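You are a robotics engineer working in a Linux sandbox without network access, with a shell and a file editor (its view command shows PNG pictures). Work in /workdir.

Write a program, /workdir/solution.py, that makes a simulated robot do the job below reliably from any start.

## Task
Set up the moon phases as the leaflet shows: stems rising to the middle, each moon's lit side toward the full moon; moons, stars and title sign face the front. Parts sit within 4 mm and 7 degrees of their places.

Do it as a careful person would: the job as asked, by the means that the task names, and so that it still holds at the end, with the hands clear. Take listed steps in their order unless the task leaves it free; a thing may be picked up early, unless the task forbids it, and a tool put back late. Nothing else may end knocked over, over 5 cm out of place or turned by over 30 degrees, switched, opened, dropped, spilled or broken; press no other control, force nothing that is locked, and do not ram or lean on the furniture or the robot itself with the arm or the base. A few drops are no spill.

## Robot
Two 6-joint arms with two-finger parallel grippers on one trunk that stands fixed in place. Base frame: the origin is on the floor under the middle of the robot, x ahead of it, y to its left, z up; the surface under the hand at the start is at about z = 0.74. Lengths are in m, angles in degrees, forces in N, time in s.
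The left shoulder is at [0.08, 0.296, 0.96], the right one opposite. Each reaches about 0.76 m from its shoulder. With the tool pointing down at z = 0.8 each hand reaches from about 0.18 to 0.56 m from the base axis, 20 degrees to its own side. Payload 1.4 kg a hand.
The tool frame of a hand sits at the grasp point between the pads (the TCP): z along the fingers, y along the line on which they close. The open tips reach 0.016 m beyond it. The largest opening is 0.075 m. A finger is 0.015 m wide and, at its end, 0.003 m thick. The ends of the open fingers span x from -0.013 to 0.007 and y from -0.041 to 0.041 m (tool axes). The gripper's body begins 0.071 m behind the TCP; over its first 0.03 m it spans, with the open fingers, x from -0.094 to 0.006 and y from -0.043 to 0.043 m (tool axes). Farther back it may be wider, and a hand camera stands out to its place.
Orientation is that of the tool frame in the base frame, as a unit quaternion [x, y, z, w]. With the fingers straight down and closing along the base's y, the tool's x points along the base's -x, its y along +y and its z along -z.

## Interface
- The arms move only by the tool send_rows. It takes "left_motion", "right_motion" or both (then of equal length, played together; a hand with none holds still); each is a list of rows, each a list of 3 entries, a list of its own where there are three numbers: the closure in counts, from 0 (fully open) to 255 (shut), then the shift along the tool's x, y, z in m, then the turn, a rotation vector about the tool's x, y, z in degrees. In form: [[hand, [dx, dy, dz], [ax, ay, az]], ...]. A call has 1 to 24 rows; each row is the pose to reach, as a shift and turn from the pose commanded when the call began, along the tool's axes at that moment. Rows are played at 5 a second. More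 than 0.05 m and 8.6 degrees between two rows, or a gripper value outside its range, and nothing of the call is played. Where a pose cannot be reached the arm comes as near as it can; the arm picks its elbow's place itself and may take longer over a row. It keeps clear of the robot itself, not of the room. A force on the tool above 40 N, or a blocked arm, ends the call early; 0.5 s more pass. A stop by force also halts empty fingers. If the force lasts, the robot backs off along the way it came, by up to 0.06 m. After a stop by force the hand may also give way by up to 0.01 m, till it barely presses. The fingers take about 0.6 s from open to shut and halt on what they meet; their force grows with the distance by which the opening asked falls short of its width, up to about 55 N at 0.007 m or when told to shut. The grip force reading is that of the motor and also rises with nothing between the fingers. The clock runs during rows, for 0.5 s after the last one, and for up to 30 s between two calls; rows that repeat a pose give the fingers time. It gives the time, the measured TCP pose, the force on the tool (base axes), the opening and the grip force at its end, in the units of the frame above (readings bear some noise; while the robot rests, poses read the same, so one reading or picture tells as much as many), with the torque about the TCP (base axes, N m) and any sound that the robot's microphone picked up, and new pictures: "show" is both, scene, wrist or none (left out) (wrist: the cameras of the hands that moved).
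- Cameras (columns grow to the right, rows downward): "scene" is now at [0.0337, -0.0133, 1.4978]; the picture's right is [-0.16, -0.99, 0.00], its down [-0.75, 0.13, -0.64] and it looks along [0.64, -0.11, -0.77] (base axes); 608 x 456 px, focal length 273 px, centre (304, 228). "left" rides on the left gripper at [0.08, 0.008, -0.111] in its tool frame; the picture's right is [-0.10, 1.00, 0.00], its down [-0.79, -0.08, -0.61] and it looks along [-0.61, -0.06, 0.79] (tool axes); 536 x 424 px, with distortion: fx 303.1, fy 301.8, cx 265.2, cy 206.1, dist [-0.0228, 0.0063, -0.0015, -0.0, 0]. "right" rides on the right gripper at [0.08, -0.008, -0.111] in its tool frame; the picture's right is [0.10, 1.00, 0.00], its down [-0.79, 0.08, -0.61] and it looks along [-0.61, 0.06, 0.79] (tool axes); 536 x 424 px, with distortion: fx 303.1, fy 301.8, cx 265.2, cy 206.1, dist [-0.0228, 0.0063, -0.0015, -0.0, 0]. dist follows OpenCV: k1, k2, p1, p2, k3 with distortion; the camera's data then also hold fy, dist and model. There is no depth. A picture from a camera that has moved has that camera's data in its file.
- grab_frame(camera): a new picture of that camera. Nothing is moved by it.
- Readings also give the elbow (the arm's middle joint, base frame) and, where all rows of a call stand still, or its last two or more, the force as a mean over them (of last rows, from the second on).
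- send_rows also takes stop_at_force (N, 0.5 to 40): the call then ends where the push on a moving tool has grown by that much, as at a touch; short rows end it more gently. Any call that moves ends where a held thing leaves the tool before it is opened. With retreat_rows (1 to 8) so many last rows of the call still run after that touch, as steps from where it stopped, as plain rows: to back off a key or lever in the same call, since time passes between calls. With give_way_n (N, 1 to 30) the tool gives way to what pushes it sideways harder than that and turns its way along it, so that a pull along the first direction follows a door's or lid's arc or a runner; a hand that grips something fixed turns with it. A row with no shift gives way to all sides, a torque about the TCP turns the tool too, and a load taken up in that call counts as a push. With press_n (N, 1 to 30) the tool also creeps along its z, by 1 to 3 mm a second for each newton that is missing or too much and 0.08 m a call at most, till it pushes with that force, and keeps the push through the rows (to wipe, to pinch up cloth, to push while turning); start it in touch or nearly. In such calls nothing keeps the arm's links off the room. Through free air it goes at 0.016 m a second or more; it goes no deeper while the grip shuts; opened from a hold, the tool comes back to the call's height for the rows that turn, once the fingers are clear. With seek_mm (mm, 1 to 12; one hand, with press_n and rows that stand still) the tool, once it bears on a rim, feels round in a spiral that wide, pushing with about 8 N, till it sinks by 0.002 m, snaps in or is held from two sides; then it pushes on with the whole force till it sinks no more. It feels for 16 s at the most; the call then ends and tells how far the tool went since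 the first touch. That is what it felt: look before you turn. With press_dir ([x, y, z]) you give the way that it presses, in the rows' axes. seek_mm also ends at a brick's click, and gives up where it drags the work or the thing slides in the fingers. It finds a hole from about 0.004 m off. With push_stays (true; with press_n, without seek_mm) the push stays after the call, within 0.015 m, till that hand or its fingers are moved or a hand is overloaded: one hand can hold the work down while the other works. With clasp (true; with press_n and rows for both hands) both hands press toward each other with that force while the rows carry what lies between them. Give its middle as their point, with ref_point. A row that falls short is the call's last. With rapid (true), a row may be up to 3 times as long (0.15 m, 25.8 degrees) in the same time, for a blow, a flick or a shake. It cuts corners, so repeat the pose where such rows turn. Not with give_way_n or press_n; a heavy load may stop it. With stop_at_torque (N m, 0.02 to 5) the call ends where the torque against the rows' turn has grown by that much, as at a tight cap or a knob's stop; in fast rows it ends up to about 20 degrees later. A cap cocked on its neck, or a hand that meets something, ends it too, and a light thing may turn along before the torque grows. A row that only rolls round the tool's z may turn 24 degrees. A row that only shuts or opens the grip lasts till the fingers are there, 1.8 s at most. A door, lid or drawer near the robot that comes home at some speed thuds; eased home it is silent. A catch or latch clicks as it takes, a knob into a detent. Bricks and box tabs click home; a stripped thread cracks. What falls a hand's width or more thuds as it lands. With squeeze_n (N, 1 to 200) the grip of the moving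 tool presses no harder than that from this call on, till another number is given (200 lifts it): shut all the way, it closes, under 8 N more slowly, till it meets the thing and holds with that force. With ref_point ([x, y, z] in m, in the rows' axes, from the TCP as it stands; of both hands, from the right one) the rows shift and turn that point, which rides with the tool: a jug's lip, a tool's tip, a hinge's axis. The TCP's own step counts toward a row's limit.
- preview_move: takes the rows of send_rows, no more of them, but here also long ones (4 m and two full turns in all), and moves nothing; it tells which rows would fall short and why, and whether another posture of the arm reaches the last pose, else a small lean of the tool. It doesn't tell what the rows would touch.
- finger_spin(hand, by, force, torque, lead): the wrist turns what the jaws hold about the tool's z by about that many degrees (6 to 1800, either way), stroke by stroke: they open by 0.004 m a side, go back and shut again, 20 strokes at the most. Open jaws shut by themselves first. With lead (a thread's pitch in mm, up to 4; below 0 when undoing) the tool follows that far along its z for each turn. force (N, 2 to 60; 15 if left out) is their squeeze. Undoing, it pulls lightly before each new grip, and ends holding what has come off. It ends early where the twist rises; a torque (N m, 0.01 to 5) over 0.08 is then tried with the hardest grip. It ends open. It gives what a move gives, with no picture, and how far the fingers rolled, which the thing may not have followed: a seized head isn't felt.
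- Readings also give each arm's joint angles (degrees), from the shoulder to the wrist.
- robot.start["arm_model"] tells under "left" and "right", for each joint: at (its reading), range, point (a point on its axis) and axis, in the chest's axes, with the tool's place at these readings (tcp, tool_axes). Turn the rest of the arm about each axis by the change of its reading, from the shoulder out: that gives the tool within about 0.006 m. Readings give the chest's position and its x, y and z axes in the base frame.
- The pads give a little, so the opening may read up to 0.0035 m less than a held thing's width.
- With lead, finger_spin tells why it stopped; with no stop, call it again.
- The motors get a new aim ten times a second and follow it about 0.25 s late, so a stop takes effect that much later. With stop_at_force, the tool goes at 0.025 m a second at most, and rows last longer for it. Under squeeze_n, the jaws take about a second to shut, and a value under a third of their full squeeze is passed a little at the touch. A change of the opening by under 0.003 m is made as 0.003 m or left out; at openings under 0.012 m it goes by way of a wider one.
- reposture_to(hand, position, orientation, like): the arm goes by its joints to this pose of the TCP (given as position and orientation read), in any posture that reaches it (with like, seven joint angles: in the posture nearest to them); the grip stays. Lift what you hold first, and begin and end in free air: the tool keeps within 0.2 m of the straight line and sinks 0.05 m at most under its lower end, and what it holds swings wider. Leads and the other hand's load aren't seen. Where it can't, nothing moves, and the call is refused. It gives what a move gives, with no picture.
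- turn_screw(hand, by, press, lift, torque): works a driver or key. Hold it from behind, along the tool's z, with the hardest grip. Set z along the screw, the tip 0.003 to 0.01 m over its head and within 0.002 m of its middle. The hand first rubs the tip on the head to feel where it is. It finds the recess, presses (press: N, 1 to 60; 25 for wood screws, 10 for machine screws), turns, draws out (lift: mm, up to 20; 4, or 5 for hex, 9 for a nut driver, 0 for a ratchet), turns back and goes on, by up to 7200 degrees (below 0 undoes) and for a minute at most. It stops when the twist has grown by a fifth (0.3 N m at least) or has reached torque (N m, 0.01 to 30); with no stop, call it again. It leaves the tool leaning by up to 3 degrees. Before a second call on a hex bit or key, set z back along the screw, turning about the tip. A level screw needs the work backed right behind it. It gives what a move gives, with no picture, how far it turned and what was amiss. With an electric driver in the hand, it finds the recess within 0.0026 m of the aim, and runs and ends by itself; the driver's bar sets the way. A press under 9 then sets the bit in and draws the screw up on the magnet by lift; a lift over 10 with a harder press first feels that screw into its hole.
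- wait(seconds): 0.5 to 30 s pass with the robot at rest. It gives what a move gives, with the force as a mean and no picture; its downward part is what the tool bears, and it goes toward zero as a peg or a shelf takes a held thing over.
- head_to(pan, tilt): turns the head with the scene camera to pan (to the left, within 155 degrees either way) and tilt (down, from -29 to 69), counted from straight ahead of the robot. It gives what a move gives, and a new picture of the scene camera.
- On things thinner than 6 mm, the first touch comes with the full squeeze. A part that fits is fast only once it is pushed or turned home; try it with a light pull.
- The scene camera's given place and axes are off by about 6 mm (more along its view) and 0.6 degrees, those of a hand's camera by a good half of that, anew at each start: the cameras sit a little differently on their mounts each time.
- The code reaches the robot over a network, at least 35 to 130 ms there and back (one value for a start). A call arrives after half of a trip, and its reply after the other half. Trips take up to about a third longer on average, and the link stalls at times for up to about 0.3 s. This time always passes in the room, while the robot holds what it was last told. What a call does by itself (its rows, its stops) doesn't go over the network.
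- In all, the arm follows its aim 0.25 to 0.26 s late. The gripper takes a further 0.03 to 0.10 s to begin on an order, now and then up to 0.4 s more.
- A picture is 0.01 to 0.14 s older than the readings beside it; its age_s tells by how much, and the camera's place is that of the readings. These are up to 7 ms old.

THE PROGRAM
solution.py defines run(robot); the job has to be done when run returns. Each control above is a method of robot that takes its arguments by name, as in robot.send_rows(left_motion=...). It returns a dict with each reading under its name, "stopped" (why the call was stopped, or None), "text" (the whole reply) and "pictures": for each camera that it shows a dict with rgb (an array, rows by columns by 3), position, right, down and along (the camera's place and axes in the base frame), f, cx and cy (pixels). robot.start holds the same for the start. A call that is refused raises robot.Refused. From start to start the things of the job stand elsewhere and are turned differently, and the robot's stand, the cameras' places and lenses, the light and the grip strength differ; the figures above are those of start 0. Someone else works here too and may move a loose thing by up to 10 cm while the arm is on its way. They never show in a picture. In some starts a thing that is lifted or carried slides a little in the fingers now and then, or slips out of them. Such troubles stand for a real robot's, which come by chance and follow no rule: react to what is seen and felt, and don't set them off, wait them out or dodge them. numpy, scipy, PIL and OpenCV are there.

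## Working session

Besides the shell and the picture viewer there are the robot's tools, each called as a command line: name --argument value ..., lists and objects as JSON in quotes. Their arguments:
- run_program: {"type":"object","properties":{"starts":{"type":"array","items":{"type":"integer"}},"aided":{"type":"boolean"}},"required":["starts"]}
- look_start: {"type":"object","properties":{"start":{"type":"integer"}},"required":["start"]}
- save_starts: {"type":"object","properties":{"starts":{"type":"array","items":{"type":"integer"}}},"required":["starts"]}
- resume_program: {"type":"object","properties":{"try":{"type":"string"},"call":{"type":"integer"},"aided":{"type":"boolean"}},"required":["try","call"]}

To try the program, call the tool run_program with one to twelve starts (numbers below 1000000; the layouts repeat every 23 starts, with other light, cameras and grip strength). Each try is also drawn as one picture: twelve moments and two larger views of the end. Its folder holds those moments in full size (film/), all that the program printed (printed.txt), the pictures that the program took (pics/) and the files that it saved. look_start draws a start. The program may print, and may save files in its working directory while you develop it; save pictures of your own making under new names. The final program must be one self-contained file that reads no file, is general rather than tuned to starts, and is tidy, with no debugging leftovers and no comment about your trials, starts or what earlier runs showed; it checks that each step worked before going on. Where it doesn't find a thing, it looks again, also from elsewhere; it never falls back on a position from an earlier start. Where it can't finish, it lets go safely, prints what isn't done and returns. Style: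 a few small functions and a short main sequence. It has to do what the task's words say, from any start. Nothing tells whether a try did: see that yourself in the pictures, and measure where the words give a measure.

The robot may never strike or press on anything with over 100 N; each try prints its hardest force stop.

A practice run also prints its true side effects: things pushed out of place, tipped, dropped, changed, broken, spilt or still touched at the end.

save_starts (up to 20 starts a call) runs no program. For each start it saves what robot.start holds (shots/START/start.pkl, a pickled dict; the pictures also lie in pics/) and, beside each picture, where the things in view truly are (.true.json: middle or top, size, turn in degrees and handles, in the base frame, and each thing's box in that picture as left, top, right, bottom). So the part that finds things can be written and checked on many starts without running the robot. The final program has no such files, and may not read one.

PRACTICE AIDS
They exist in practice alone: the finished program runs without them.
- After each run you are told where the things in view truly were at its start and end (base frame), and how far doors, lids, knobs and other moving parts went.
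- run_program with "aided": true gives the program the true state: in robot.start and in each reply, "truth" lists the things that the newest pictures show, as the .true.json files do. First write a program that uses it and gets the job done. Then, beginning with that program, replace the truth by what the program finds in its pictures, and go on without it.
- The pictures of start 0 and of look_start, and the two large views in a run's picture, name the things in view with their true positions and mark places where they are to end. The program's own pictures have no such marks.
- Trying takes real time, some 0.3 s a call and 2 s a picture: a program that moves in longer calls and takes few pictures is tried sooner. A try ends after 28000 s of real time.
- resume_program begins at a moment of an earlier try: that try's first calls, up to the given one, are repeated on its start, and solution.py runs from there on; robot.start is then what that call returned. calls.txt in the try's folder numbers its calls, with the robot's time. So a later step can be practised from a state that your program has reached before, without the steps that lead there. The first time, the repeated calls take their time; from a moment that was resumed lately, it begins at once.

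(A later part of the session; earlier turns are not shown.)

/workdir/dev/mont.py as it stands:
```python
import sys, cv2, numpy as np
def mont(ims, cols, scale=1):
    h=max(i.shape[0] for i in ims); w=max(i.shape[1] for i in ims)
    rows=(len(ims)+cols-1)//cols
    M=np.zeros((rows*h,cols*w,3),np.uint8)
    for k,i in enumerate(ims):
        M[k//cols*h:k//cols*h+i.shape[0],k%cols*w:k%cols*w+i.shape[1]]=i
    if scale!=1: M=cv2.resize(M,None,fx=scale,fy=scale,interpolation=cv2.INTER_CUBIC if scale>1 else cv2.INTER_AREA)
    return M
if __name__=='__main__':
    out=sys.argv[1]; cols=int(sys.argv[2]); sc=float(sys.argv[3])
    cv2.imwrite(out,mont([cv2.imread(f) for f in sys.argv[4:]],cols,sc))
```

```bash
cd /workdir; cat src/g_steps.py; cat solution.py; cat dev/hooks.py dev/lib.py dev/ed.py dev/dv.py
```

```text
# ---------------------------------------------------------------- taking and setting parts

def measure_standing(arm, part, views, play=None):
    """Refines the pose of a part that stands on a board."""
    board = part.on
    low = max(0.0, board.size[2] - part.local[2, 3] + 0.002)
    seen, quality = fit(views, arm.view_of(part, part.pose, low), part.pose, play or part.play, (5, 3, 2, 2))
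    if quality < 0.4:
        raise Setback(f"the {part.name} is not where it was")
    part.local = inv(board.pose) @ seen


def look_at(arm, part):
    measure_standing(arm, part, [arm.locate(part.on)])


def measure_held(arm, views, low=0.0):
    """Refines the pose of the held part, which can only have slid or turned between the pads."""
    part = arm.held
    pads = arm.pose @ shift(z=0.006)
    to_part, model, spread = inv(pads) @ part.pose, arm.view_of(part, pads, low), [0.002, 0.001, 0.002, 1.5, 3, 1.5]
    seen, quality = fit(views, model, pads, spread)
    if quality < 0.7:
        starts = [shift(z=-drop) @ pads @ turn("y", angle) for drop in span(0, 0.015, 0.005) for angle in span(-12, 12, 6)]
        seen, quality = max([(seen, quality)] + [fit(views, model, start, spread) for start in starts], key=lambda f: f[1])
    if quality < 0.4:
        raise Setback(f"the {part.name} is not as it was in the hand")
    arm.log("held", between(pads, seen))
    part.local = inv(arm.pose) @ seen @ to_part


def both_views(arm):
    return [each.locate(arm.kit.stand) for each in (arm, arm.other)]


def viewpoint(arm, spot, heading, tilt, distance=0.28):
    """A comfortable pose, near to a heading and tilt, from which the hand's camera sees a spot."""
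    cloud, options = arm.obstacles(), []
    for yaw, lean, extra in itertools.product(range(-60, 61, 10), range(-10, 51, 10), (0, 0.04, 0.08)):
        R = hand(heading + yaw, lean)
        T = shift(*spot - put(R @ arm.mount, (distance + extra) * np.array([0, -0.22, 0.975]))) @ R
        options.append((min(ease(arm.side, T) / 10, 1) - (yaw / 60) ** 2 / 2 - abs(lean - tilt) / 200 - 2 * extra, T))
    best = -9, None
    for score, T in sorted(options, key=lambda o: -o[0]):
        if score > best[0]:
            score -= max(0, 1 - clearance(T, OPEN, cloud) / 0.03) * 2 + blindness(arm, T, spot, cloud)
            best = max(best, (score, T), key=lambda b: b[0])
    return best[1]


def bearing(arm, spot):
    return np.degrees(np.arctan2(spot[1] - 0.3 * arm.side, spot[0] - 0.06))


def watch(arm, spot):
    """Brings this hand's camera to see a spot at a right angle to the other hand's view."""
    sight = spot - (arm.other.pose @ arm.other.mount)[:3, 3]
    across = np.degrees(np.arctan2(sight[1], sight[0])) + 90
    own = bearing(arm, spot)
    arm.travel(viewpoint(arm, spot, own + 0.8 * wrap(across - own, 180), 25, 0.22), OPEN)


def standoff(arm, T, gap):
    """The nearest pose behind T that has room for the errors of a long move."""
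    cloud = arm.kit.cloud()
    poses = [T @ shift(z=-back) for back in span(0.04, 0.1, 0.01)]
    poses = [P for P in poses if ease(arm.side, P) > 0] or poses[:1]
    return max(poses, key=lambda P: min(clearance(P, gap, cloud), 0.018))


def grasp(arm, part, grip, width):
    """Brings the fingers round a standing part by sight, shuts them and checks that it is between them."""
    gap = width + SPARE
    arm.other.park()
    arm.travel(standoff(arm, part.pose @ grip, gap), gap)
    look_at(arm, part)
    arm.glide(part.pose @ grip @ shift(z=-0.04), part.pose @ grip @ shift(z=-0.025))
    for _ in range(4):
        arm.rest_here()
        look_at(arm, part)
        miss = between(arm.pose, part.pose @ grip)
        arm.log("grasp", miss)
        if abs(miss[1]) < 0.001 and norm(miss[:3]) < 0.003:
            break
        if norm(miss[:3]) < 0.01:
            arm.settle(part.pose @ grip, [0, 0, 0], 0.001)
        else:
            arm.glide(part.pose @ grip)
    arm.fingers(0)
    print("   opening", arm.opening)
    if not width - 0.0065 < arm.opening < width + 0.004:
        arm.fingers(gap)
        raise Setback(f"the fingers missed the {part.name}")
    arm.rest_here()
    look_at(arm, part)
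    part.on, part.local = arm, inv(arm.pose) @ part.pose
    arm.log("in hand", between(inv(grip), part.local))


def release(arm, part, width, watched=False):
    """Lets go of a part that sits in the stand, draws back and looks how it stands."""
    stand = arm.kit.stand
    local = inv(stand.pose) @ part.pose
    part.on, part.local = stand, upright(*part.place[:3, 3], yaw_of(local))
    arm.fingers(width + SPARE / 2)
    arm.glide(arm.pose @ shift(z=-0.025), standoff(arm, arm.pose, arm.gap))
    measure_standing(arm, part, both_views(arm) if watched else [arm.locate(stand)], [*part.play[:2], 0.002, *part.play[3:]])
    arm.log("stands", between(part.place, part.local))


def entrance(kit, part, yaw):
    """The pose of a part that is about to enter its hole, or to slip over its stem."""
    T = kit.stand.pose @ part.place @ upright(0, 0, part.depth, yaw)
    if part.stem:
        T[:3, 3] = put(part.stem.pose, [0, 0, part.stem.length])
    return T


def align(arm, part, yaw, offset):
    """Brings the held part's foot to an offset from its entrance, by the sight of both hands."""
    for attempt in range(5):
        views = both_views(arm)
        if part.stem:
            measure_standing(arm, part.stem, views)
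        measure_held(arm, views)
        goal = entrance(arm.kit, part, yaw) @ shift(*offset)
        miss = between(goal, part.pose)
        arm.log("align", miss)
        if attempt and norm(miss[:2]) < 0.0009 and abs(miss[2]) < 0.0025 and norm(miss[3:]) < np.radians(1.5):
            return
        arm.settle(goal @ inv(part.local), part.local[:3, 3])


def sink(arm, part, mouth):
    """Lowers the held part in small steps, pushing only lightly; tells whether it went in."""
    lead = 0.0
    while True:
        sunk = mouth[2, 3] - part.pose[2, 3]
        arm.log(f"sink {lead:.4f}", between(mouth, part.pose))
        if sunk > part.depth - 0.002 or lead > (0.012 if sunk > 0.002 else 0.0065):
            return sunk > 0.6 * part.depth
        step = 0.004 if sunk > 0.002 else 0.0025
        drift = (mouth - part.pose)[:2, 3]
        arm.play([shift(*drift * k / 4, -step * k / 2) @ arm.aim for k in (1, 2)])
        lead += step - (mouth[2, 3] - part.pose[2, 3] - sunk)


def insert(arm, part, yaw):
    mouth = entrance(arm.kit, part, yaw)
    arm.travel(mouth @ shift(z=0.025) @ inv(part.local))
    arm.locate(arm.kit.stand)
    watch(arm.other, put(mouth, [0, 0, 0.005]))
    for dx, dy in ((0, 0), (0, 0), (0, 0), (1, 0), (-1, 0), (0, 1), (0, -1)):
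        align(arm, part, yaw, (0.001 * dx, 0.001 * dy, 0.003))
        mouth = entrance(arm.kit, part, yaw)
        if sink(arm, part, mouth @ shift(0.001 * dx, 0.001 * dy)):
            measure_held(arm, both_views(arm), 0 if part.stem else part.depth + 0.002)
            miss = between(mouth, part.pose)
            arm.log("seated", miss)
            if norm(miss[:2]) < 0.005 and miss[2] < -0.5 * part.depth:
                return
        arm.lag = np.zeros(6)
        arm.glide(shift(z=mouth[2, 3] + 0.015 - part.pose[2, 3]) @ arm.pose, step=0.006)
    raise Setback(f"the {part.name} does not go in")


def transfer(arms, part):
    arm, grip, width, pick_yaw, place_yaw = plan_transfer(arms, part)
    print(part.name, arm.name, width, "tilt", round(lean_of(grip @ turn("y", 180))), grip[:3, 3], pick_yaw, place_yaw, arms[0].merit)
    part.local = part.local @ turn("z", pick_yaw)
    grasp(arm, part, grip, width)
    arm.glide(shift(z=0.035) @ arm.pose, step=0.006)
    insert(arm, part, place_yaw)
    release(arm, part, width, watched=True)


def off_front(part):
    return wrap(yaw_of(part.place) - yaw_of(part.local), part.period) if part.period else 0


def twist(arms, part):
    """Turns a part in its seat, in as many strokes as it takes, till it faces the front."""
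    for _ in range(6):
        if abs(off_front(part)) < 3:
            return
        angle = off_front(part)
        arm, grip, width, swing = plan_twist(arms, part, angle)
        print(" twist", part.name, arm.name, width, "tilt", round(lean_of(grip @ turn("y", 180))), grip[:3, 3], angle, swing, arms[0].merit)
        stand = arm.kit.stand
        end = yaw_of(stand.pose @ part.place) - angle + swing
        grasp(arm, part, grip, width)
        seat = put(stand.pose @ part.place, [0, 0, -0.003])
        for _ in range(3):
            now = yaw_of(part.pose)
            swing += wrap(end - now - swing)
            arm.log(f"swing {swing:.1f}", between(stand.pose @ part.place, part.pose))
            if abs(swing) < 1:
                break
            arm.glide(*[upright(*seat, now + a) @ inv(part.local) for a in span(0, swing, 8)[1:]])
            arm.lag[[0, 4, 5]] = (joints(arm.side, arm.read) - joints(arm.side, arm.aim))[[0, 4, 5]]
            arm.locate(stand)
            swing = 0
        release(arm, part, width)
    raise Setback(f"the {part.name} does not turn to the front")


class Job:
    def __init__(self, robot):
        self.robot, self.kit, self.head_error = robot, Kit(), np.zeros(3)
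        self.arms = [Arm(robot, self.kit, name) for name in ("left", "right")]
        self.arms[0].other, self.arms[1].other = self.arms[::-1]

    def survey(self):
        """Maps the table with the head camera, the arms out of the way."""
        for arm in self.arms:
            arm.park()
        for pan, tilt in ((0, 60), (15, 55), (-15, 55)):
            shot = Shot(self.robot.head_to(pan=pan, tilt=tilt)["pictures"]["scene"])
            shot.camera = shift(*self.head_error) @ shot.camera
            missing = map_table(self.kit, shot)
            if not missing:
                return shot
        raise Setback("cannot find the " + " and the ".join(board.name for board in missing))

    def calibrate(self):
        """Lets each hand find its fingers and its rack, and shifts the map to where the hands see it."""
        for arm, rack in zip(self.arms, (self.kit.moon_rack, self.kit.stem_rack)):
            spot = put(rack.pose, [0, 0, 0.02])
            arm.travel(viewpoint(arm, spot, bearing(arm, spot), 5), OPEN)
            print(arm.find_fingers())
            arm.locate(rack, wide=True)
        self.head_error = -np.mean([arm.error[6:] for arm in self.arms], 0) * [1, 1, 0]
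        for thing in self.kit.boards + [self.kit.leaflet]:
            if thing.local is not None:
                thing.local = shift(*self.head_error) @ thing.local
        for arm in self.arms:
            arm.error[6:] += self.head_error

    def find_moons(self):
        arm, rack, views = self.arms[0], self.kit.moon_rack, []
        spot = put(rack.pose, [0, 0, 0.035])
        for heading, tilt in ((-45, 20), (0, 30), (45, 20)):
            arm.travel(viewpoint(arm, spot, bearing(arm, spot) + heading, tilt), OPEN)
            views.append(arm.past_hands(arm.locate(rack)))
        name_moons(self.kit, self.kit.moons, views)
exec(open('/workdir/dev/lib.py').read()); exec(open('/workdir/dev/hooks.py').read())
def run(robot):
    job=restore('/workdir/runs/011_start2/dbg/stems.pkl',Spy(robot)); kit=job.kit
    try:
        for m in kit.moons: m.on=m.local=None
        job.find_moons()
        for p in kit.moons+kit.stars: transfer(job.arms,p); twist(job.arms,p); dump(f'c{G["calls"]}')
        for a in job.arms: a.park()
        print('calls',G['calls'])
    except Setback as e: print('SETBACK',e)
    finally: flush(); dump('end')
import os,time,copy
os.makedirs('dbg',exist_ok=True)
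G=dict(n=0,im=None,shot=None,job=None)
def _log(self,tag,v):
    v=np.array(v); print(f'  [{G["n"]}]',self.name[0],tag,np.round(np.r_[v[:3]*1000,np.degrees(v[3:])],1))
Arm.log=_log
def _gs(self): return {k:v for k,v in self.__dict__.items() if k!='robot'}
Arm.__getstate__=_gs; Job.__getstate__=_gs
def dump(name):
    import types
    mod=types.ModuleType('moonlib'); sys.modules['moonlib']=mod
    for c in (Arm,Job,Kit,Board,Thing,Stem,Star,Moon,Sign,Shot): c.__module__='moonlib'; setattr(mod,c.__name__,c)
    if name: pickle.dump(G['job'],open(f'dbg/{name}.pkl','wb'))
_picture=Arm.look
def picture(self):
    s=_picture(self); G['n']+=1; G['job'].last=(self.name,G['calls'],{k:v for k,v in s.__dict__.items() if k not in('rgb','free')}); dump(f'{G["n"]:03d}')
    while len(G['ims'])>2: _write(G['ims'].pop(0))
    G['ims'].append(dict(n=G['n'],rgb=s.rgb,im=canvas(s,2)[:640].copy(),txt=[f'{G["n"]}{self.name[0]} call {G["calls"]}'],last=None)); return s
Arm.look=picture
COL=[(0,255,0),(0,0,255),(255,0,255),(255,255,0),(0,255,255)]
def _write(e):
    _commit(e); im=cv2.rotate(e['im'],cv2.ROTATE_180)
    for k,t in enumerate(e['txt']): cv2.putText(im,t,(3+(k>0)*170+70*k,22),0,0.7,COL[(k-1)%5],2)
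    cv2.imwrite(f'dbg/{e["n"]:03d}.jpg',im,[1,88])
def _commit(e):
    if e['last']:
        key,s,T,E,q=e['last']; draw(e['im'],s,T,E,2,COL[(len(e['txt'])-1)%5]); e['txt'].append('%.2f'%q); e['last']=None
def flush():
    while G['ims']: _write(G['ims'].pop(0))
G['ims']=[]
_fit=fit
def fit(views,model,T,spread,*a,**k):
    r=_fit(views,model,T,spread,*a,**k)
    for s in views:
        for e in G['ims']:
            if e['rgb'] is s.rgb:
                if e['last'] and e['last'][0] is not model: _commit(e)
                if e['last'] is None or r[1]>e['last'][4]:
                    E=model(s.eye(r[0])); ok=sample(s.free,s.pixels(r[0],E[:,:3])[:,None])[:,0]>0
                    e['last']=(model,copy.copy(s),r[0],E[ok],r[1])
    return r
_locate=Arm.locate
def locate(self,board,*a,**k):
    p=self.pose
    try: return _locate(self,board,*a,**k)
    finally:
        d=between(p,self.pose); print(f'  [{G["n"]}]',self.name[0],board.name,'q %.2f'%self.quality,np.round(np.r_[(self.pose-p)[:3,3]*1000,np.degrees(d[3:])],1))
Arm.locate=locate
class Spy:
    def __init__(s,r): s.r=r; s.start=r.start; s.Refused=r.Refused; G['calls']=0; G['truth']={}
    def __getattr__(s,n):
        def f(**k):
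            o=getattr(s.r,n)(**k); G['calls']+=1; G['o']=o; return o
        return f
def restore(path,robot=None):
    dump(None); job=pickle.load(open(path,'rb')); old=job.kit; kit=job.kit=Kit()
    job.robot=robot
    A,B=old.boards+old.parts,kit.boards+kit.parts
    for a,b in zip(A,B): b.local=a.local; b.on=B[A.index(a.on)] if a.on in A else a.on
    kit.leaflet.__dict__.update(old.leaflet.__dict__)
    for a in job.arms: a.robot=robot; a.kit=kit
    job.arms[0].other,job.arms[1].other=job.arms[::-1]
    G['job']=job; return job
import glob,sys,pickle
sys.path.insert(0,'/workdir/dev')
for f in sorted(glob.glob('/workdir/src/*.py')): exec(compile(open(f).read(),f,'exec'))
from mont import mont
np.set_printoptions(suppress=True,precision=2,linewidth=160)
def canvas(s,z=1,g=0.7):
    im=cv2.cvtColor((255*(s.rgb/255.)**g).astype(np.uint8),cv2.COLOR_RGB2BGR); im[s.free==0]=im[s.free==0]*0.7
    return cv2.resize(im,None,fx=z,fy=z,interpolation=cv2.INTER_CUBIC)
def draw(im,s,T,E,z=1,col=(0,255,0)):
    for u in s.pixels(T,E[:,:3]):
        if abs(u).max()<2000: cv2.circle(im,tuple(((u+0.5)*z*16-8).astype(int)),9,col,-1,cv2.LINE_AA,4)
    return im
def sub(f,a,b):
    f='/workdir/src/'+f; s=open(f).read(); assert a in s,(f,a); open(f,'w').write(s.replace(a,b))
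def cut(f,a,b,new):
    f='/workdir/src/'+f; s=open(f).read(); i=s.index(a); j=s.index(b,i) if b else len(s); open(f,'w').write(s[:i]+new+s[j:])
import cv2,sys,glob
sys.path.insert(0,'/workdir/dev')
from mont import mont
d=sorted(glob.glob(f'/workdir/runs/{int(sys.argv[1]):03d}_*' if '_' not in sys.argv[1] else f'/workdir/runs/*{sys.argv[1]}'))[0]; cols=int(sys.argv[2]); sc=float(sys.argv[3])
cv2.imwrite('/workdir/v/a.png',mont([cv2.imread(f'{d}/dbg/{int(n):03d}.jpg') for n in sys.argv[4:]],cols,sc))
```

```bash
cd /workdir; cat src/d_survey.py src/d_tmoons.py; tail -60 runs/018_start2/printed.txt
```

```text
# ---------------------------------------------------------------- map of the table

CELL = 0.0025
MAP_X, MAP_Y = np.arange(0.15, 0.9, CELL), np.arange(-0.7, 0.7, CELL)


def table_map(shot, height):
    """The picture as seen from straight above: its tones, less those of the bare table."""
    spots = lattice(MAP_X, MAP_Y, [TABLE + height]).reshape(len(MAP_X), len(MAP_Y), 3)
    pixels = shot.pixels(np.eye(4), spots)
    tone = tones(sample(shot.rgb, pixels))
    middle = (abs(spots[..., 0] - 0.42) < 0.22) & (abs(spots[..., 1]) < 0.4)
    return (tone - np.median(tone[middle], 0)) * sample(shot.free, pixels)[..., None]


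def rectangle(likeness, size, border=0.0125):
    """The place and yaw at which a rectangle stands out best from its border, and by how much."""
    inner = np.round(np.array(size[:2]) / CELL / 2).astype(int) * 2 + 1
    outer, best = inner + 2 * round(border / CELL), (-1, None)
    middle = np.array(likeness.shape[::-1]) / 2
    for yaw in range(-180, 0, 3):
        warp = cv2.getRotationMatrix2D(tuple(middle), -yaw, 1) + [[0, 0, 300 - middle[0]], [0, 0, 300 - middle[1]]]
        turned = cv2.warpAffine(likeness.astype(np.float32), warp, (600, 600))
        inside, whole = (cv2.boxFilter(turned, -1, tuple(box_size[::-1]), normalize=False) for box_size in (inner, outer))
        score = inside / inner.prod() - (whole - inside) / (outer.prod() - inner.prod())
        _, top, _, at = cv2.minMaxLoc(score.astype(np.float32))
        if top > best[0]:
            column, row = cv2.invertAffineTransform(warp) @ [*at, 1]
            best = top, upright(MAP_X[0] + row * CELL, MAP_Y[0] + column * CELL, TABLE, yaw)
    return best


def footprint(T, size, margin=0.0):
    local = put(inv(T), lattice(MAP_X, MAP_Y, [TABLE]))[:, :2]
    return (abs(local) < np.array(size[:2]) / 2 + margin).all(1).reshape(len(MAP_X), len(MAP_Y))


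def find_leaflet(kit, tone):
    """The leaflet is the large white patch; its lower edge stands on the table and it leans back from there."""
    paper = ((tone[..., 0] > 0.05) & (tone[..., 1] > 0.17) & (tone[..., 2] > 0.2)).astype(np.uint8)
    paper[:, abs(MAP_Y) > 0.45] = 0
    count, labels, stats, _ = cv2.connectedComponentsWithStats(paper)
    if count < 2 or stats[1:, cv2.CC_STAT_AREA].max() < 1500:
        return np.zeros(paper.shape, bool)
    rows, columns = np.nonzero(labels == 1 + stats[1:, cv2.CC_STAT_AREA].argmax())
    hull = cv2.convexHull(np.c_[columns, rows].astype(np.int32))
    corners = cv2.approxPolyDP(hull, 4, True)[:, 0]
    corners = np.c_[MAP_X[corners[:, 1]], MAP_Y[corners[:, 0]]]
    sides = [(a, b) for a, b in zip(corners, np.roll(corners, -1, 0)) if abs(a - b)[1] > max(0.2, abs(a - b)[0])]
    a, b = sorted(min(sides, key=lambda s: s[0][0] + s[1][0]), key=lambda p: -p[1])
    kit.leaflet.local = upright(*(a + b) / 2, TABLE, np.degrees(np.arctan2(*(b - a)[::-1])))
    kit.leaflet.points = put(turn("x", -20), lattice(span(-0.215, 0.215, 0.012), [0], span(0, 0.29, 0.012)))
    return cv2.dilate(cv2.fillConvexPoly(np.zeros_like(paper), hull, 1), np.ones((5, 5))) > 0


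def level(T):
    return upright(T[0, 3], T[1, 3], TABLE, yaw_of(T))


def settle_board(kit, shot, board, T):
    """Fits a board both ways round; a board seen before keeps its way."""
    ways = [T, T @ turn("z", 180)]
    if board.local is not None:
        ways = [min(ways, key=lambda M: abs(wrap(yaw_of(M) - yaw_of(board.local))))]
    elif board in (kit.block, kit.moon_rack):
        ways = [T]
    fits = [fit([shot], kit.model(board), M, [0.01, 0.01, 0.002, 0.3, 0.3, 3], (3, 2, 2)) for M in ways]
    T, quality = max(fits, key=lambda f: f[1])
    board.local = level(T)


def map_table(kit, shot):
    """Finds the leaflet and the boards in a picture of the head camera; gives those that it misses."""
    missing, taken = [], find_leaflet(kit, table_map(shot, 0))
    tone = table_map(shot, 0.016)
    light, grey, blue = tone.transpose(2, 0, 1)
    slate = np.clip((grey - 0.12) / 0.12, 0, 1) * (light < 0.2)
    brass = np.clip(-blue / 0.15, 0, 1) * (grey > 0)
    wood = np.maximum(np.clip((grey - 0.6 * np.maximum(blue, 0)) / 0.08, 0, 1) * (blue < 0.17), brass)
    wood *= ~cv2.dilate(cv2.morphologyEx((slate > 0.9).astype(np.uint8), cv2.MORPH_OPEN, np.ones((15, 15))),
                        np.ones((5, 5))).astype(bool)
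    filled = cv2.morphologyEx(wood, cv2.MORPH_CLOSE, np.ones((13, 13))) / 2 + wood / 2
    left = np.clip(0.5 + MAP_Y / 0.2, 0.3, 1)
    for board, likeness in ((kit.stand, slate), (kit.moon_rack, filled * left), (kit.stem_rack, wood), (kit.block, wood)):
        score, T = rectangle(likeness * ~taken, board.size)
        board.score = score
        if score < 0.3:
            missing.append(board)
            continue
        settle_board(kit, shot, board, T)
        taken |= footprint(board.local, board.size, 0.008)
    return missing


# ---------------------------------------------------------------- telling the moons apart

def colour_maps(shot, rack):
    """How much each pixel looks like navy (-1 to 1) and like brass (0 to 1), judged against the rack's wood."""
    tone = tones(shot.rgb)
    pixels = shot.pixels(rack.pose, rack.points)[:, None]
    tone -= np.median(sample(tone, pixels)[sample(shot.free, pixels) > 0], 0)
    blue = tone[..., 1] + tone[..., 2]
    navy, brass = np.clip((blue - tone[..., 0] / 4 - 0.32) / 0.08, -1, 1), np.clip((-blue - 0.3) / 0.2, 0, 1)
    return np.dstack([navy, brass]).astype(np.float32) * shot.free[..., None]


def moon_skin():
    """Evenly spread points on a moon's rim and faces: position, normal, and x in parts of the half chord."""
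    outward = arc(np.zeros(3), 1, np.arange(-20, 201, 10), v=(0, 0, 1))[:, :3]
    rim = [np.c_[Moon.radius * outward + [0, y, 0], outward, -np.ones(len(outward)) * 2] for y in (-0.0015, 0.0015)]
    disc = lattice(span(-0.0195, 0.0195, 0.003), [0], span(-0.018, 0.018, 0.004))
    disc = disc[norm(disc, axis=1) < 0.0205]
    chord = disc[:, 0] / np.sqrt(Moon.radius ** 2 - disc[:, 2] ** 2)
    faces = [np.c_[disc + [0, 0.004 * s, 0], np.tile([0, s, 0], (len(disc), 1)), chord] for s in (1, -1)]
    return np.vstack(rim + faces) + [0, 0, Moon.middle, 0, 0, 0, 0]


SKIN = moon_skin()


def navy_votes(views, maps, spots, yaw, skin, others=()):
    """For moons at the spots, how much navy the pictures show at each point of the skin."""
    votes, turned = 0, moved(turn("z", yaw), skin[:, :6])
    points = spots[:, None] + turned[:, :3]
    for shot, image in zip(views, maps):
        sight = shot.camera[:3, 3] - points
        weight = np.clip((sight * turned[:, 3:]).sum(2) / norm(sight, axis=2), 0, 1)
        weight *= in_sight(points.mean(0), shot.camera[:3, 3], others)
        votes += weight * sample(image[..., 0], shot.pixels(np.eye(4), points))
    return votes


def moon_spots(views, maps, spots, count):
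    """The poses, among the spots and all yaws, at which rims and sockets of standing moons are seen best."""
    socket = spots[:, None] + lattice([0], [0], (0.001, 0.005, 0.009))
    brass = sum(sample(image[..., 1], shot.pixels(np.eye(4), socket)).mean(1) for shot, image in zip(views, maps))
    likely = np.argsort(-brass)[:1200]
    spots, yaws, rim = spots[likely], np.arange(0, 180, 12), SKIN[SKIN[:, 6] < -1][::2]
    scores = np.array([4 * navy_votes(views, maps, spots, yaw, rim).mean(1) + brass[likely] for yaw in yaws])
    found = []
    for _ in range(count):
        k, i = np.unravel_index(scores.argmax(), scores.shape)
        found.append(upright(*spots[i], yaws[k]))
        scores[:, norm(spots - spots[i], axis=1) < 0.024] = -9
    return found


def phase_fits(views, maps, T, others, moons):
    """For each of the moons, the pose near T in which its dark part explains the most navy, and how much."""
    spots, yaws = T[:3, 3] + lattice(*[span(-0.006, 0.006, 0.002)] * 2, [0]), np.arange(0, 360, 10)
    votes = np.array([navy_votes(views, maps, spots, yaw, SKIN, others) for yaw in yaws])
    fits = []
    for moon in moons:
        scores = votes @ (SKIN[:, 6] < moon.terminator)
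        k, i = np.unravel_index(scores.argmax(), scores.shape)
        fits.append((scores[k, i], upright(*spots[i], yaws[k])))
    return fits


def name_moons(kit, moons, views):
    """Finds the moons that stand on their rack and tells each one's phase and lit side."""
    rack = kit.moon_rack
    maps = [colour_maps(shot, rack) for shot in views]
    spots = put(rack.pose, lattice(span(-0.075, 0.075, 0.0025), span(-0.11, 0.11, 0.0025), rack.size[2:]))
    poses = moon_spots(views, maps, spots, len(moons))
    cores = [(T, moons[0].cores[0]) for T in poses]
    fits = [phase_fits(views, maps, T, cores[:j] + cores[j + 1:], moons) for j, T in enumerate(poses)]
    merit = np.array([[score - abs(wrap(yaw_of(T) - yaw_of(kit.stand.pose @ moon.place))) / 1000
                       for moon, (score, T) in zip(moons, row)] for row in fits])
    for j, i in zip(*linear_sum_assignment(-merit)):
        moon, T = moons[i], fits[j][i][1]
        others = [(inv(T) @ M, faces) for M, faces in cores[:j] + cores[j + 1:]]
        seen, quality = fit(views, lambda eye: unhidden(moon.edges(eye), eye, others), T,
                            [0.003, 0.003, 0.001, 0.3, 0.3, 8], (5, 3, 2, 2))
        moon.on, moon.local = rack, inv(rack.pose) @ upright(*seen[:2, 3], T[2, 3], yaw_of(seen))
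  [59] l grasp [-0.9  1.   0.4  0.1 -0.1 -0.3]
  [60] l moon rack q 0.76 [ 0.3  0.3 -0.2  0.1 -0.1 -0. ]
  [60] l grasp [ 0.5 -0.5  0.2 -0.1  0.3 -0.5]
   opening 0.0432
  [61] l moon rack q 0.78 [-0.2 -0.5  0.  -0.1  0.   0. ]
  [61] l in hand [-0.3  0.2  0.4 -0.2  0.1 -0.2]
  [62] l stand q 0.84 [-7.  -6.2 -2.4 -1.   1.2  2.1]
  [63] l stand q 0.84 [ 0.1 -0.4 -0.4  0.  -0.1  0. ]
  [64] r stand q 0.85 [-1.  -1.5 -2.8  0.4  1.1 -0.9]
  [64] l held [ 0.6  0.1 -0.3  0.4 -4.5 -0.2]
  [64] l align [ 7.8  4.5 19.3  3.8  1.7 -1.3]
  [65] l stand q 0.77 [-0.1  1.1 -0.  -0.6 -0.3  0.1]
  [66] r stand q 0.85 [-0.2  0.2 -0.2  0.  -0.  -0. ]
  [66] l held [-0.1 -0.   0.2  0.   1.7 -0. ]
  [66] l align [-0.6 -2.5 -0.5 -1.5  0.6  0.5]
  [67] l stand q 0.79 [-0.6 -0.1  0.7 -0.  -0.2  0.1]
  [68] r stand q 0.84 [-0.1  0.3 -0.1 -0.   0.   0. ]
  [68] l held [ 0.1 -0.  -0.3  0.2  1.5  0.2]
  [68] l align [-0.7  0.9  7.  -1.1  0.4 -0.2]
  [69] l stand q 0.78 [-0.5 -0.5 -1.1  0.1  0.   0. ]
  [70] r stand q 0.85 [-0.1 -0.  -0.  -0.  -0.  -0. ]
  [70] l held [ 0.4 -0.1 -0.5  0.   0.   0.6]
  [70] l align [ 0.8 -0.6 -2.2  0.   0.  -0.7]
  [71] l stand q 0.79 [ 0.6  0.7  0.1 -0.   0.   0.1]
  [72] r stand q 0.85 [-0.1  0.  -0.3 -0.  -0.1 -0. ]
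  [72] l held [ 0.1 -0.1  0.3  0.2 -0.2  0.7]
  [72] l align [-0.9  0.   0.2  0.1  0.4 -0.5]
  [72] l sink 0.0000 [-0.9  0.   3.2  0.1  0.4 -0.5]
  [72] l sink 0.0004 [-0.4  0.4  1.1  0.   0.3 -0.6]
  [72] l sink -0.0002 [ 0.4 -0.5 -2.  -0.   0.2 -0.7]
  [72] l sink 0.0022 [-0.7  0.2 -3.6  0.1  0.4 -0.6]
  [72] l sink 0.0022 [-0.2  0.8 -7.6  0.1  0.4 -0.6]
  [72] l sink 0.0007 [  0.7   0.4 -13.1   0.    0.3  -0.6]
  [73] l stand q 0.75 [ 0.3  0.5  1.2 -0.1  0.3 -0. ]
  [74] r stand q 0.83 [ 0.   0.  -0.1 -0.   0.  -0. ]
  [74] l held [ 0.8 -0.2 -1.   0.1 -1.1  0.9]
  [74] l seated [  0.1  -0.6 -11.3   0.8   0.7  -1.5]
  [75] l stand q 0.75 [ 2.8 -3.   1.7  1.7  0.7 -0.7]
  [76] r stand q 0.82 [-0.2  0.1 -0.1  0.  -0.   0. ]
  [76] l stands [ -0.    0.3   0.    0.3   0.1 -70.5]
 twist gibbous moon right 0.009 tilt 30 [ 0.   -0.    0.06] 70.53327379783201 70.53327379783201 0.3101720560487028
  [77] r stand q 0.78 [-0.1  2.6  2.7 -0.   0.2 -0.1]
  [78] r stand q 0.75 [ 0.8  0.1 -0.   0.1  0.   0. ]
  [78] r grasp [-0.5  1.2 27.5 -0.1 -0.1  0.2]
  [79] r stand q 0.72 [-0.  -0.5  0.1 -0.1  0.   0.1]
  [79] r grasp [-0.8  0.5 -0.2  0.  -0.  -0.3]
   opening 0.0092
  [80] r stand q 0.76 [ 0.2  0.2 -0.4 -0.1 -0.  -0.2]
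  [80] r in hand [ 1.  -0.1  1.5  0.1 -0.2  0.9]
  [80] r swing 70.1 [ -0.4   0.1   0.    0.1   0.1 -70.1]
  [81] r stand q 0.75 [-0.   0.5 -0.9  0.2  0.5  0.1]
  [81] r swing 0.6 [-2.9  2.7 -1.   0.8  0.1 -0.6]
  [82] r stand q 0.75 [-1.4  2.8  0.7  0.3  0.4 -0.2]
  [82] r stands [ 0.4 -0.2 -0.7 -0.1  0.1 -3.4]
 twist gibbous moon right 0.009 tilt 30 [ 0.   -0.    0.05] 3.3945672263680535 3.3945672263680535 0.7512282586373688
  [83] r stand q 0.75 [ 0.2 -3.4 -0.3 -0.1 -0.5 -0.1]
  [84] r stand q 0.71 [ 1.5 -2.2  0.5  0.5  0.3 -0.1]
  [84] r grasp [ 0.9  4.3 30.1  0.7 -0.   2.3]
  [85] r stand q 0.66 [ 0.5 -1.1  0.2 -0.2  1.   0. ]
SETBACK the gibbous moon is not where it was
```

```bash
cd /workdir; python dev/dv.py 18 2 0.7 82 83 84 85
```

```text
(no output)
```

View /workdir/v/a.png

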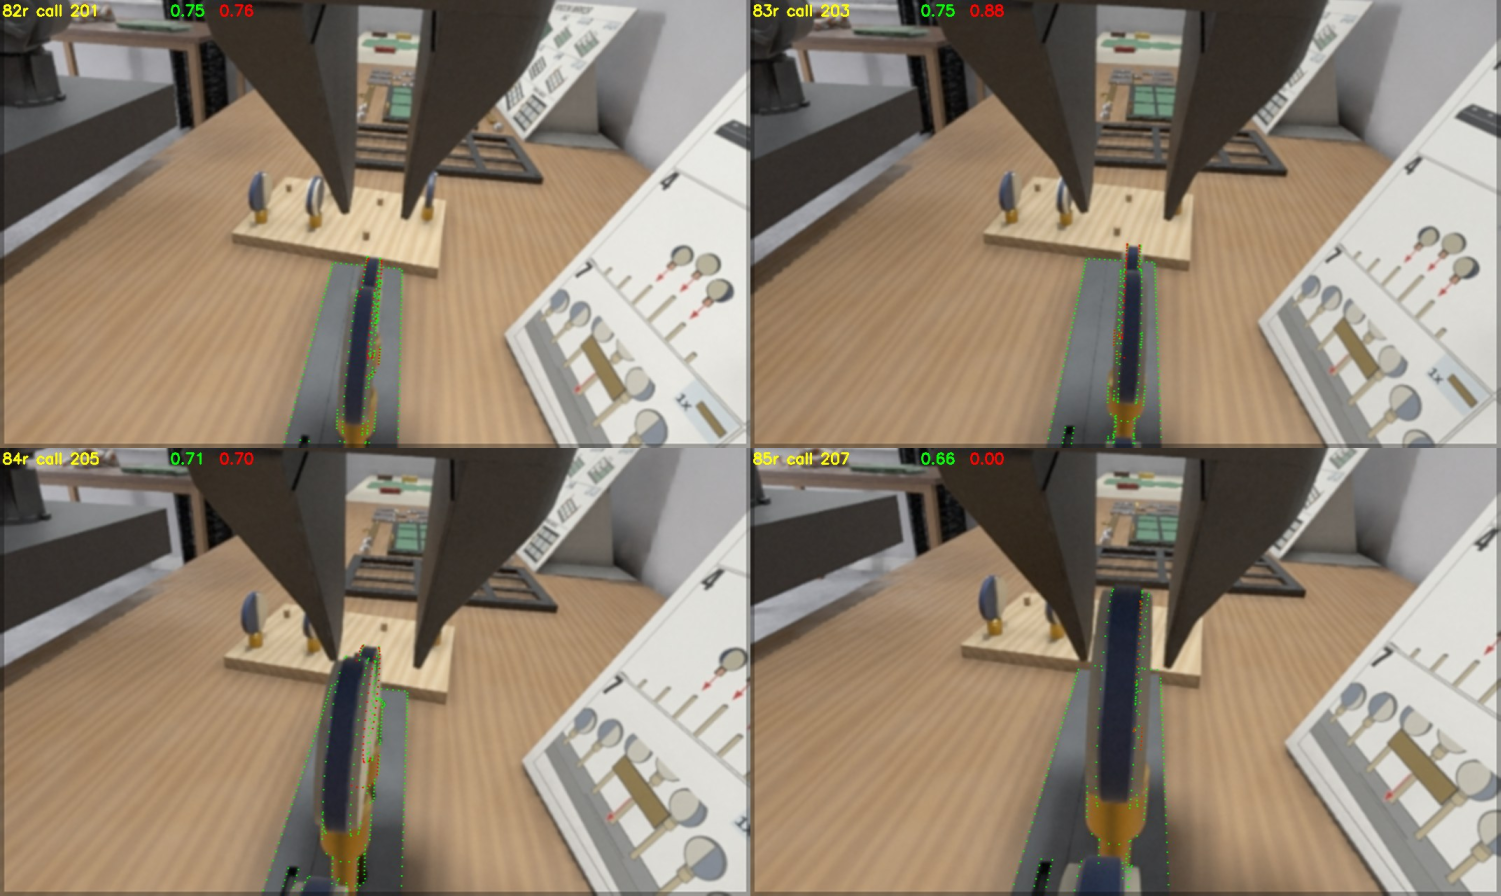

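```bash
cd /workdir; cat dev/top.py dev/truth.py dev/data.py dev/t8.py; python dev/top.py; ls v
```

```text
import sys,pickle; sys.path.insert(0,'/workdir/dev')
from vis import *
from data import campose
from mont import mont
def top(s,z=0.755,res=0.003):
    X,Y=np.meshgrid(np.arange(0.80,0.12,-res),np.arange(0.6,-0.6,-res),indexing='ij')
    uv=s.px(put(inv(s.cam),np.stack([X,Y,0*X+z],-1)))
    return s.at(s.rgb,uv)
if __name__=='__main__':
  ims=[]
  for st in map(int,sys.argv[1:]):
    o=pickle.load(open(f'/workdir/shots/{st}/start.pkl','rb')); p=o['pictures']['scene']
    im=cv2.cvtColor(top(Shot(p,campose(p))),cv2.COLOR_RGB2BGR)
    for x in (0.3,0.4,0.5,0.6): cv2.line(im,(0,int((0.8-x)/0.003)),(8,int((0.8-x)/0.003)),(0,255,0))
    cv2.putText(im,str(st),(3,14),0,0.5,(0,255,255),1); ims.append(im)
  cv2.imwrite('/workdir/v/a.png',mont(ims,4,1))
import json,numpy as np
def things(s):
    T={}
    for c in ['scene','left','right']:
        for t in json.load(open(f'/workdir/shots/{s}/pics/000_{c}.true.json'))['things']: T[(t['name'],tuple(t['centre']))]=t
    return list(T.values())
import pickle, numpy as np, cv2
from scipy.spatial.transform import Rotation as Rot
def load(run): return pickle.load(open(f'/workdir/runs/{run}/log.pkl','rb'))
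def pose(R,p):
    T=np.eye(4); T[:3,:3]=R; T[:3,3]=p; return T
def campose(pic): return pose(Rot.from_matrix(np.c_[pic['right'],pic['down'],pic['along']]).as_matrix(),pic['position'])
def toolpose(o,side): return pose(Rot.from_quat(o[side+'_orientation']).as_matrix(),o[side+'_position'])
def bright(rgb,g=0.55): return cv2.cvtColor((255*(rgb/255.)**g).astype(np.uint8),cv2.COLOR_RGB2BGR)
exec(open('/workdir/dev/lib.py').read())
from truth import things
import time
ims=[]
for st in list(range(23))+[24,27,46,50,101,1004]:
    o=pickle.load(open(f'/workdir/shots/{st}/start.pkl','rb')); s=Shot(o['pictures']['scene']); k=Kit(); t0=time.time()
    m=map_table(k,s); tr=[t for t in things(st) if t['name']=='slate stand']
    e=[] if not tr or k.stand.local is None else np.r_[(k.stand.local[:2,3]-tr[0]['centre'][:2])*1000,wrap(yaw_of(k.stand.local)-tr[0]['yaw'])]
    print(st,np.round([b.score for b in k.boards],2),e,[round(yaw_of(b.local)) for b in k.boards if b.local is not None],round(time.time()-t0,1))
    im=canvas(s,g=1)
    for b in k.boards:
        if b.local is not None: draw(im,s,b.pose,k.model(b)(s.eye(b.pose)))
    if k.leaflet.local is not None: draw(im,s,k.leaflet.pose,k.leaflet.points[::3],col=(0,0,255))
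    im=im[90:390,90:520].copy(); cv2.putText(im,str(st),(3,14),0,0.5,(0,255,255),1); ims.append(im)
cv2.imwrite('/workdir/v/a.png',mont(ims[:24],4,0.9))
a.png
b.pngTraceback (most recent call last):
  File "/workdir/dev/top.py", line 16, in <module>
    cv2.imwrite('/workdir/v/a.png',mont(ims,4,1))
                                   ~~~~^^^^^^^^^
  File "/workdir/dev/mont.py", line 3, in mont
    h=max(i.shape[0] for i in ims); w=max(i.shape[1] for i in ims)
ValueError: max() iterable argument is empty
```

```bash
cd /workdir; python dev/top.py $(seq 0 22)
```

```text
(no output)
```

View /workdir/v/a.png

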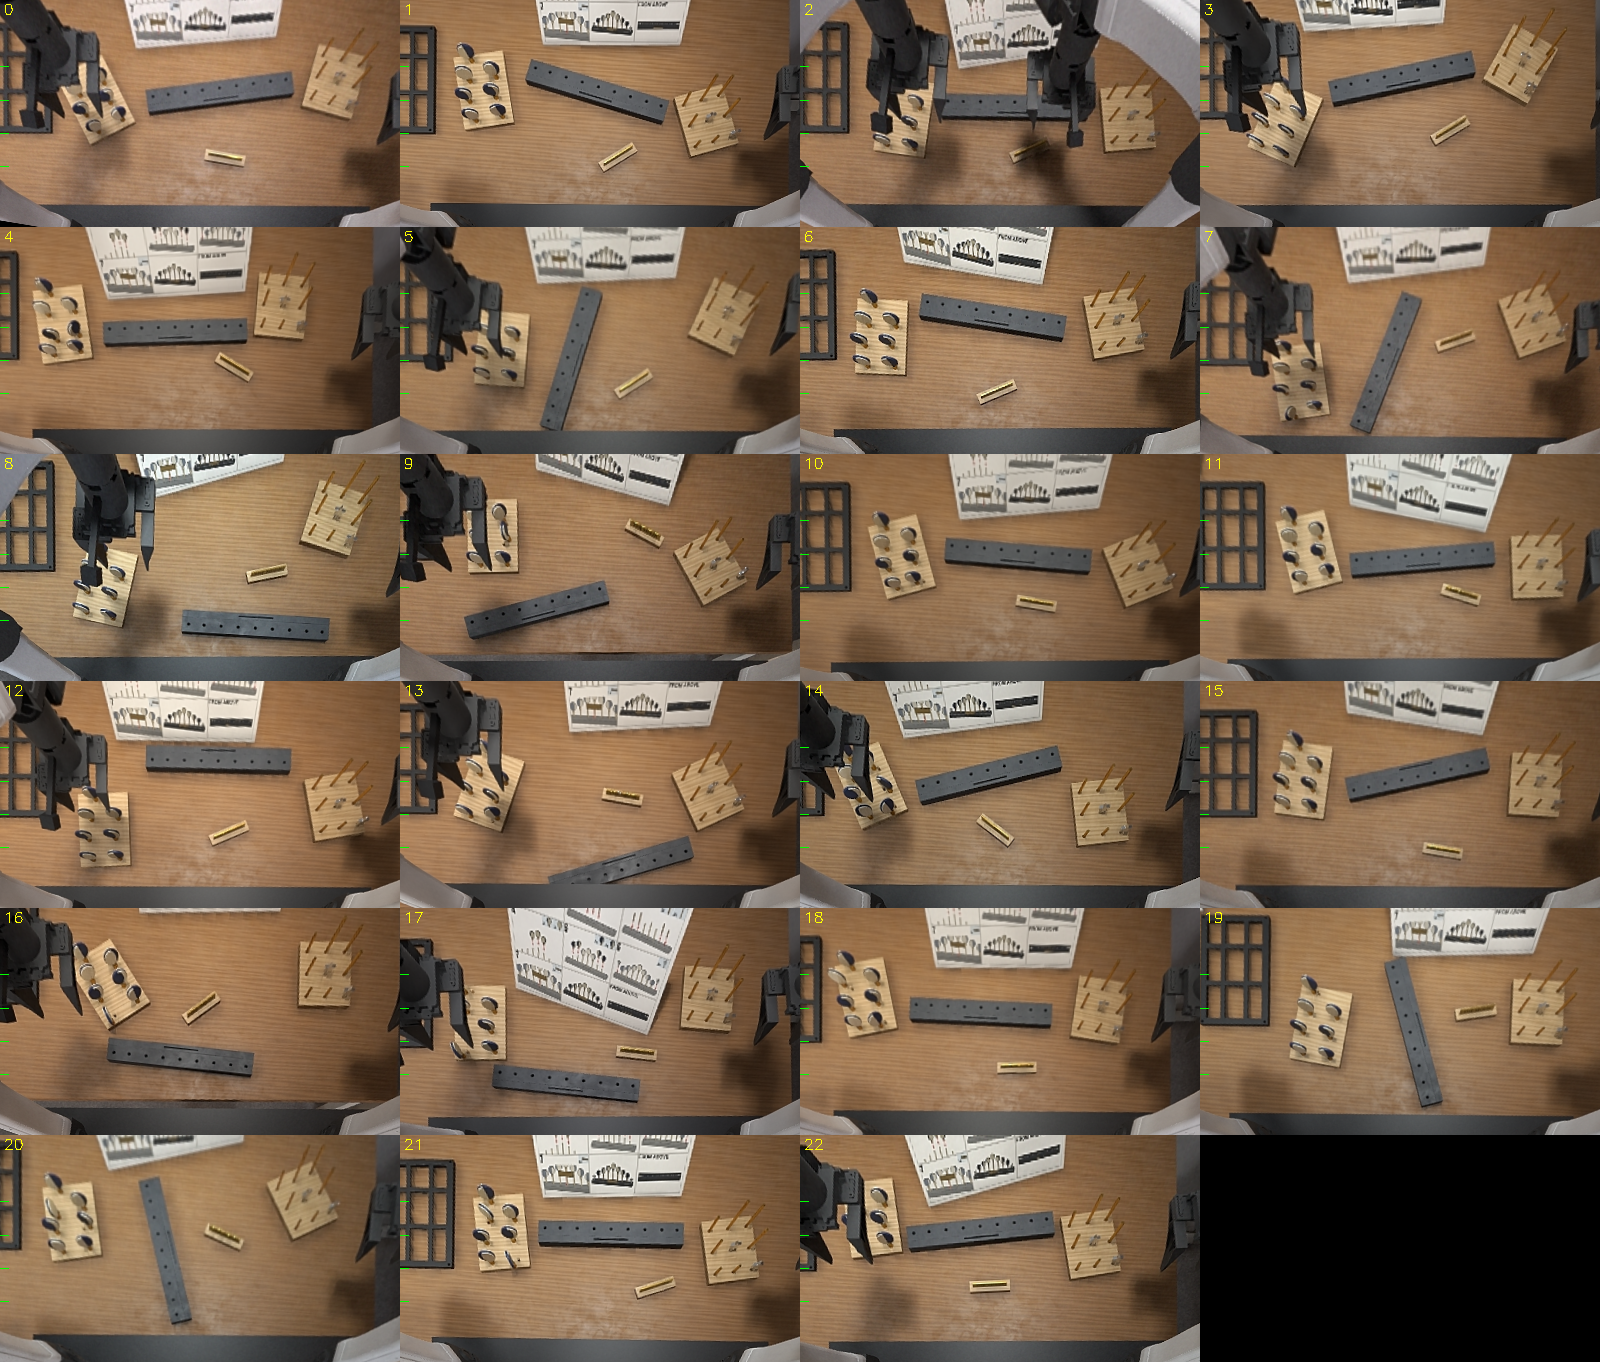

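```bash
cd /workdir; ls runs; for d in runs/00[3-9]*; do echo == $d; ls $d | tr '\n' ' '; wc -l $d/printed.txt; done; grep -il "load" runs/*/calls.txt runs/*/printed.txt
```

```text
002_start1
004_start1
005_start1
006_start1
006_start10
006_start2
006_start4
008_start1
009_start1
010_start2
011_start2
012_start13
012_start16
012_start17
012_start3
012_start5
012_start7
012_start8
012_start9
013_start17
013_start2
013_start3
014_start16
014_start17
014_start7
014_start9
015_start2
016_start2
017_start2
018_start2
== runs/004_start1
calls.txt film film.png pics printed.txt solution.py 39 runs/004_start1/printed.txt
== runs/005_start1
calls.txt film film.png pics printed.txt solution.py 25 runs/005_start1/printed.txt
== runs/006_start1
calls.txt film film.png log.pkl pics printed.txt solution.py 0 runs/006_start1/printed.txt
== runs/006_start10
calls.txt film film.png log.pkl pics printed.txt solution.py 0 runs/006_start10/printed.txt
== runs/006_start2
calls.txt film film.png log.pkl pics printed.txt solution.py 79 runs/006_start2/printed.txt
== runs/006_start4
calls.txt film film.png log.pkl pics printed.txt solution.py 0 runs/006_start4/printed.txt
== runs/008_start1
calls.txt film film.png log.pkl pics printed.txt solution.py 44 runs/008_start1/printed.txt
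== runs/009_start1
calls.txt film film.png pics printed.txt solution.py 18 runs/009_start1/printed.txt
```

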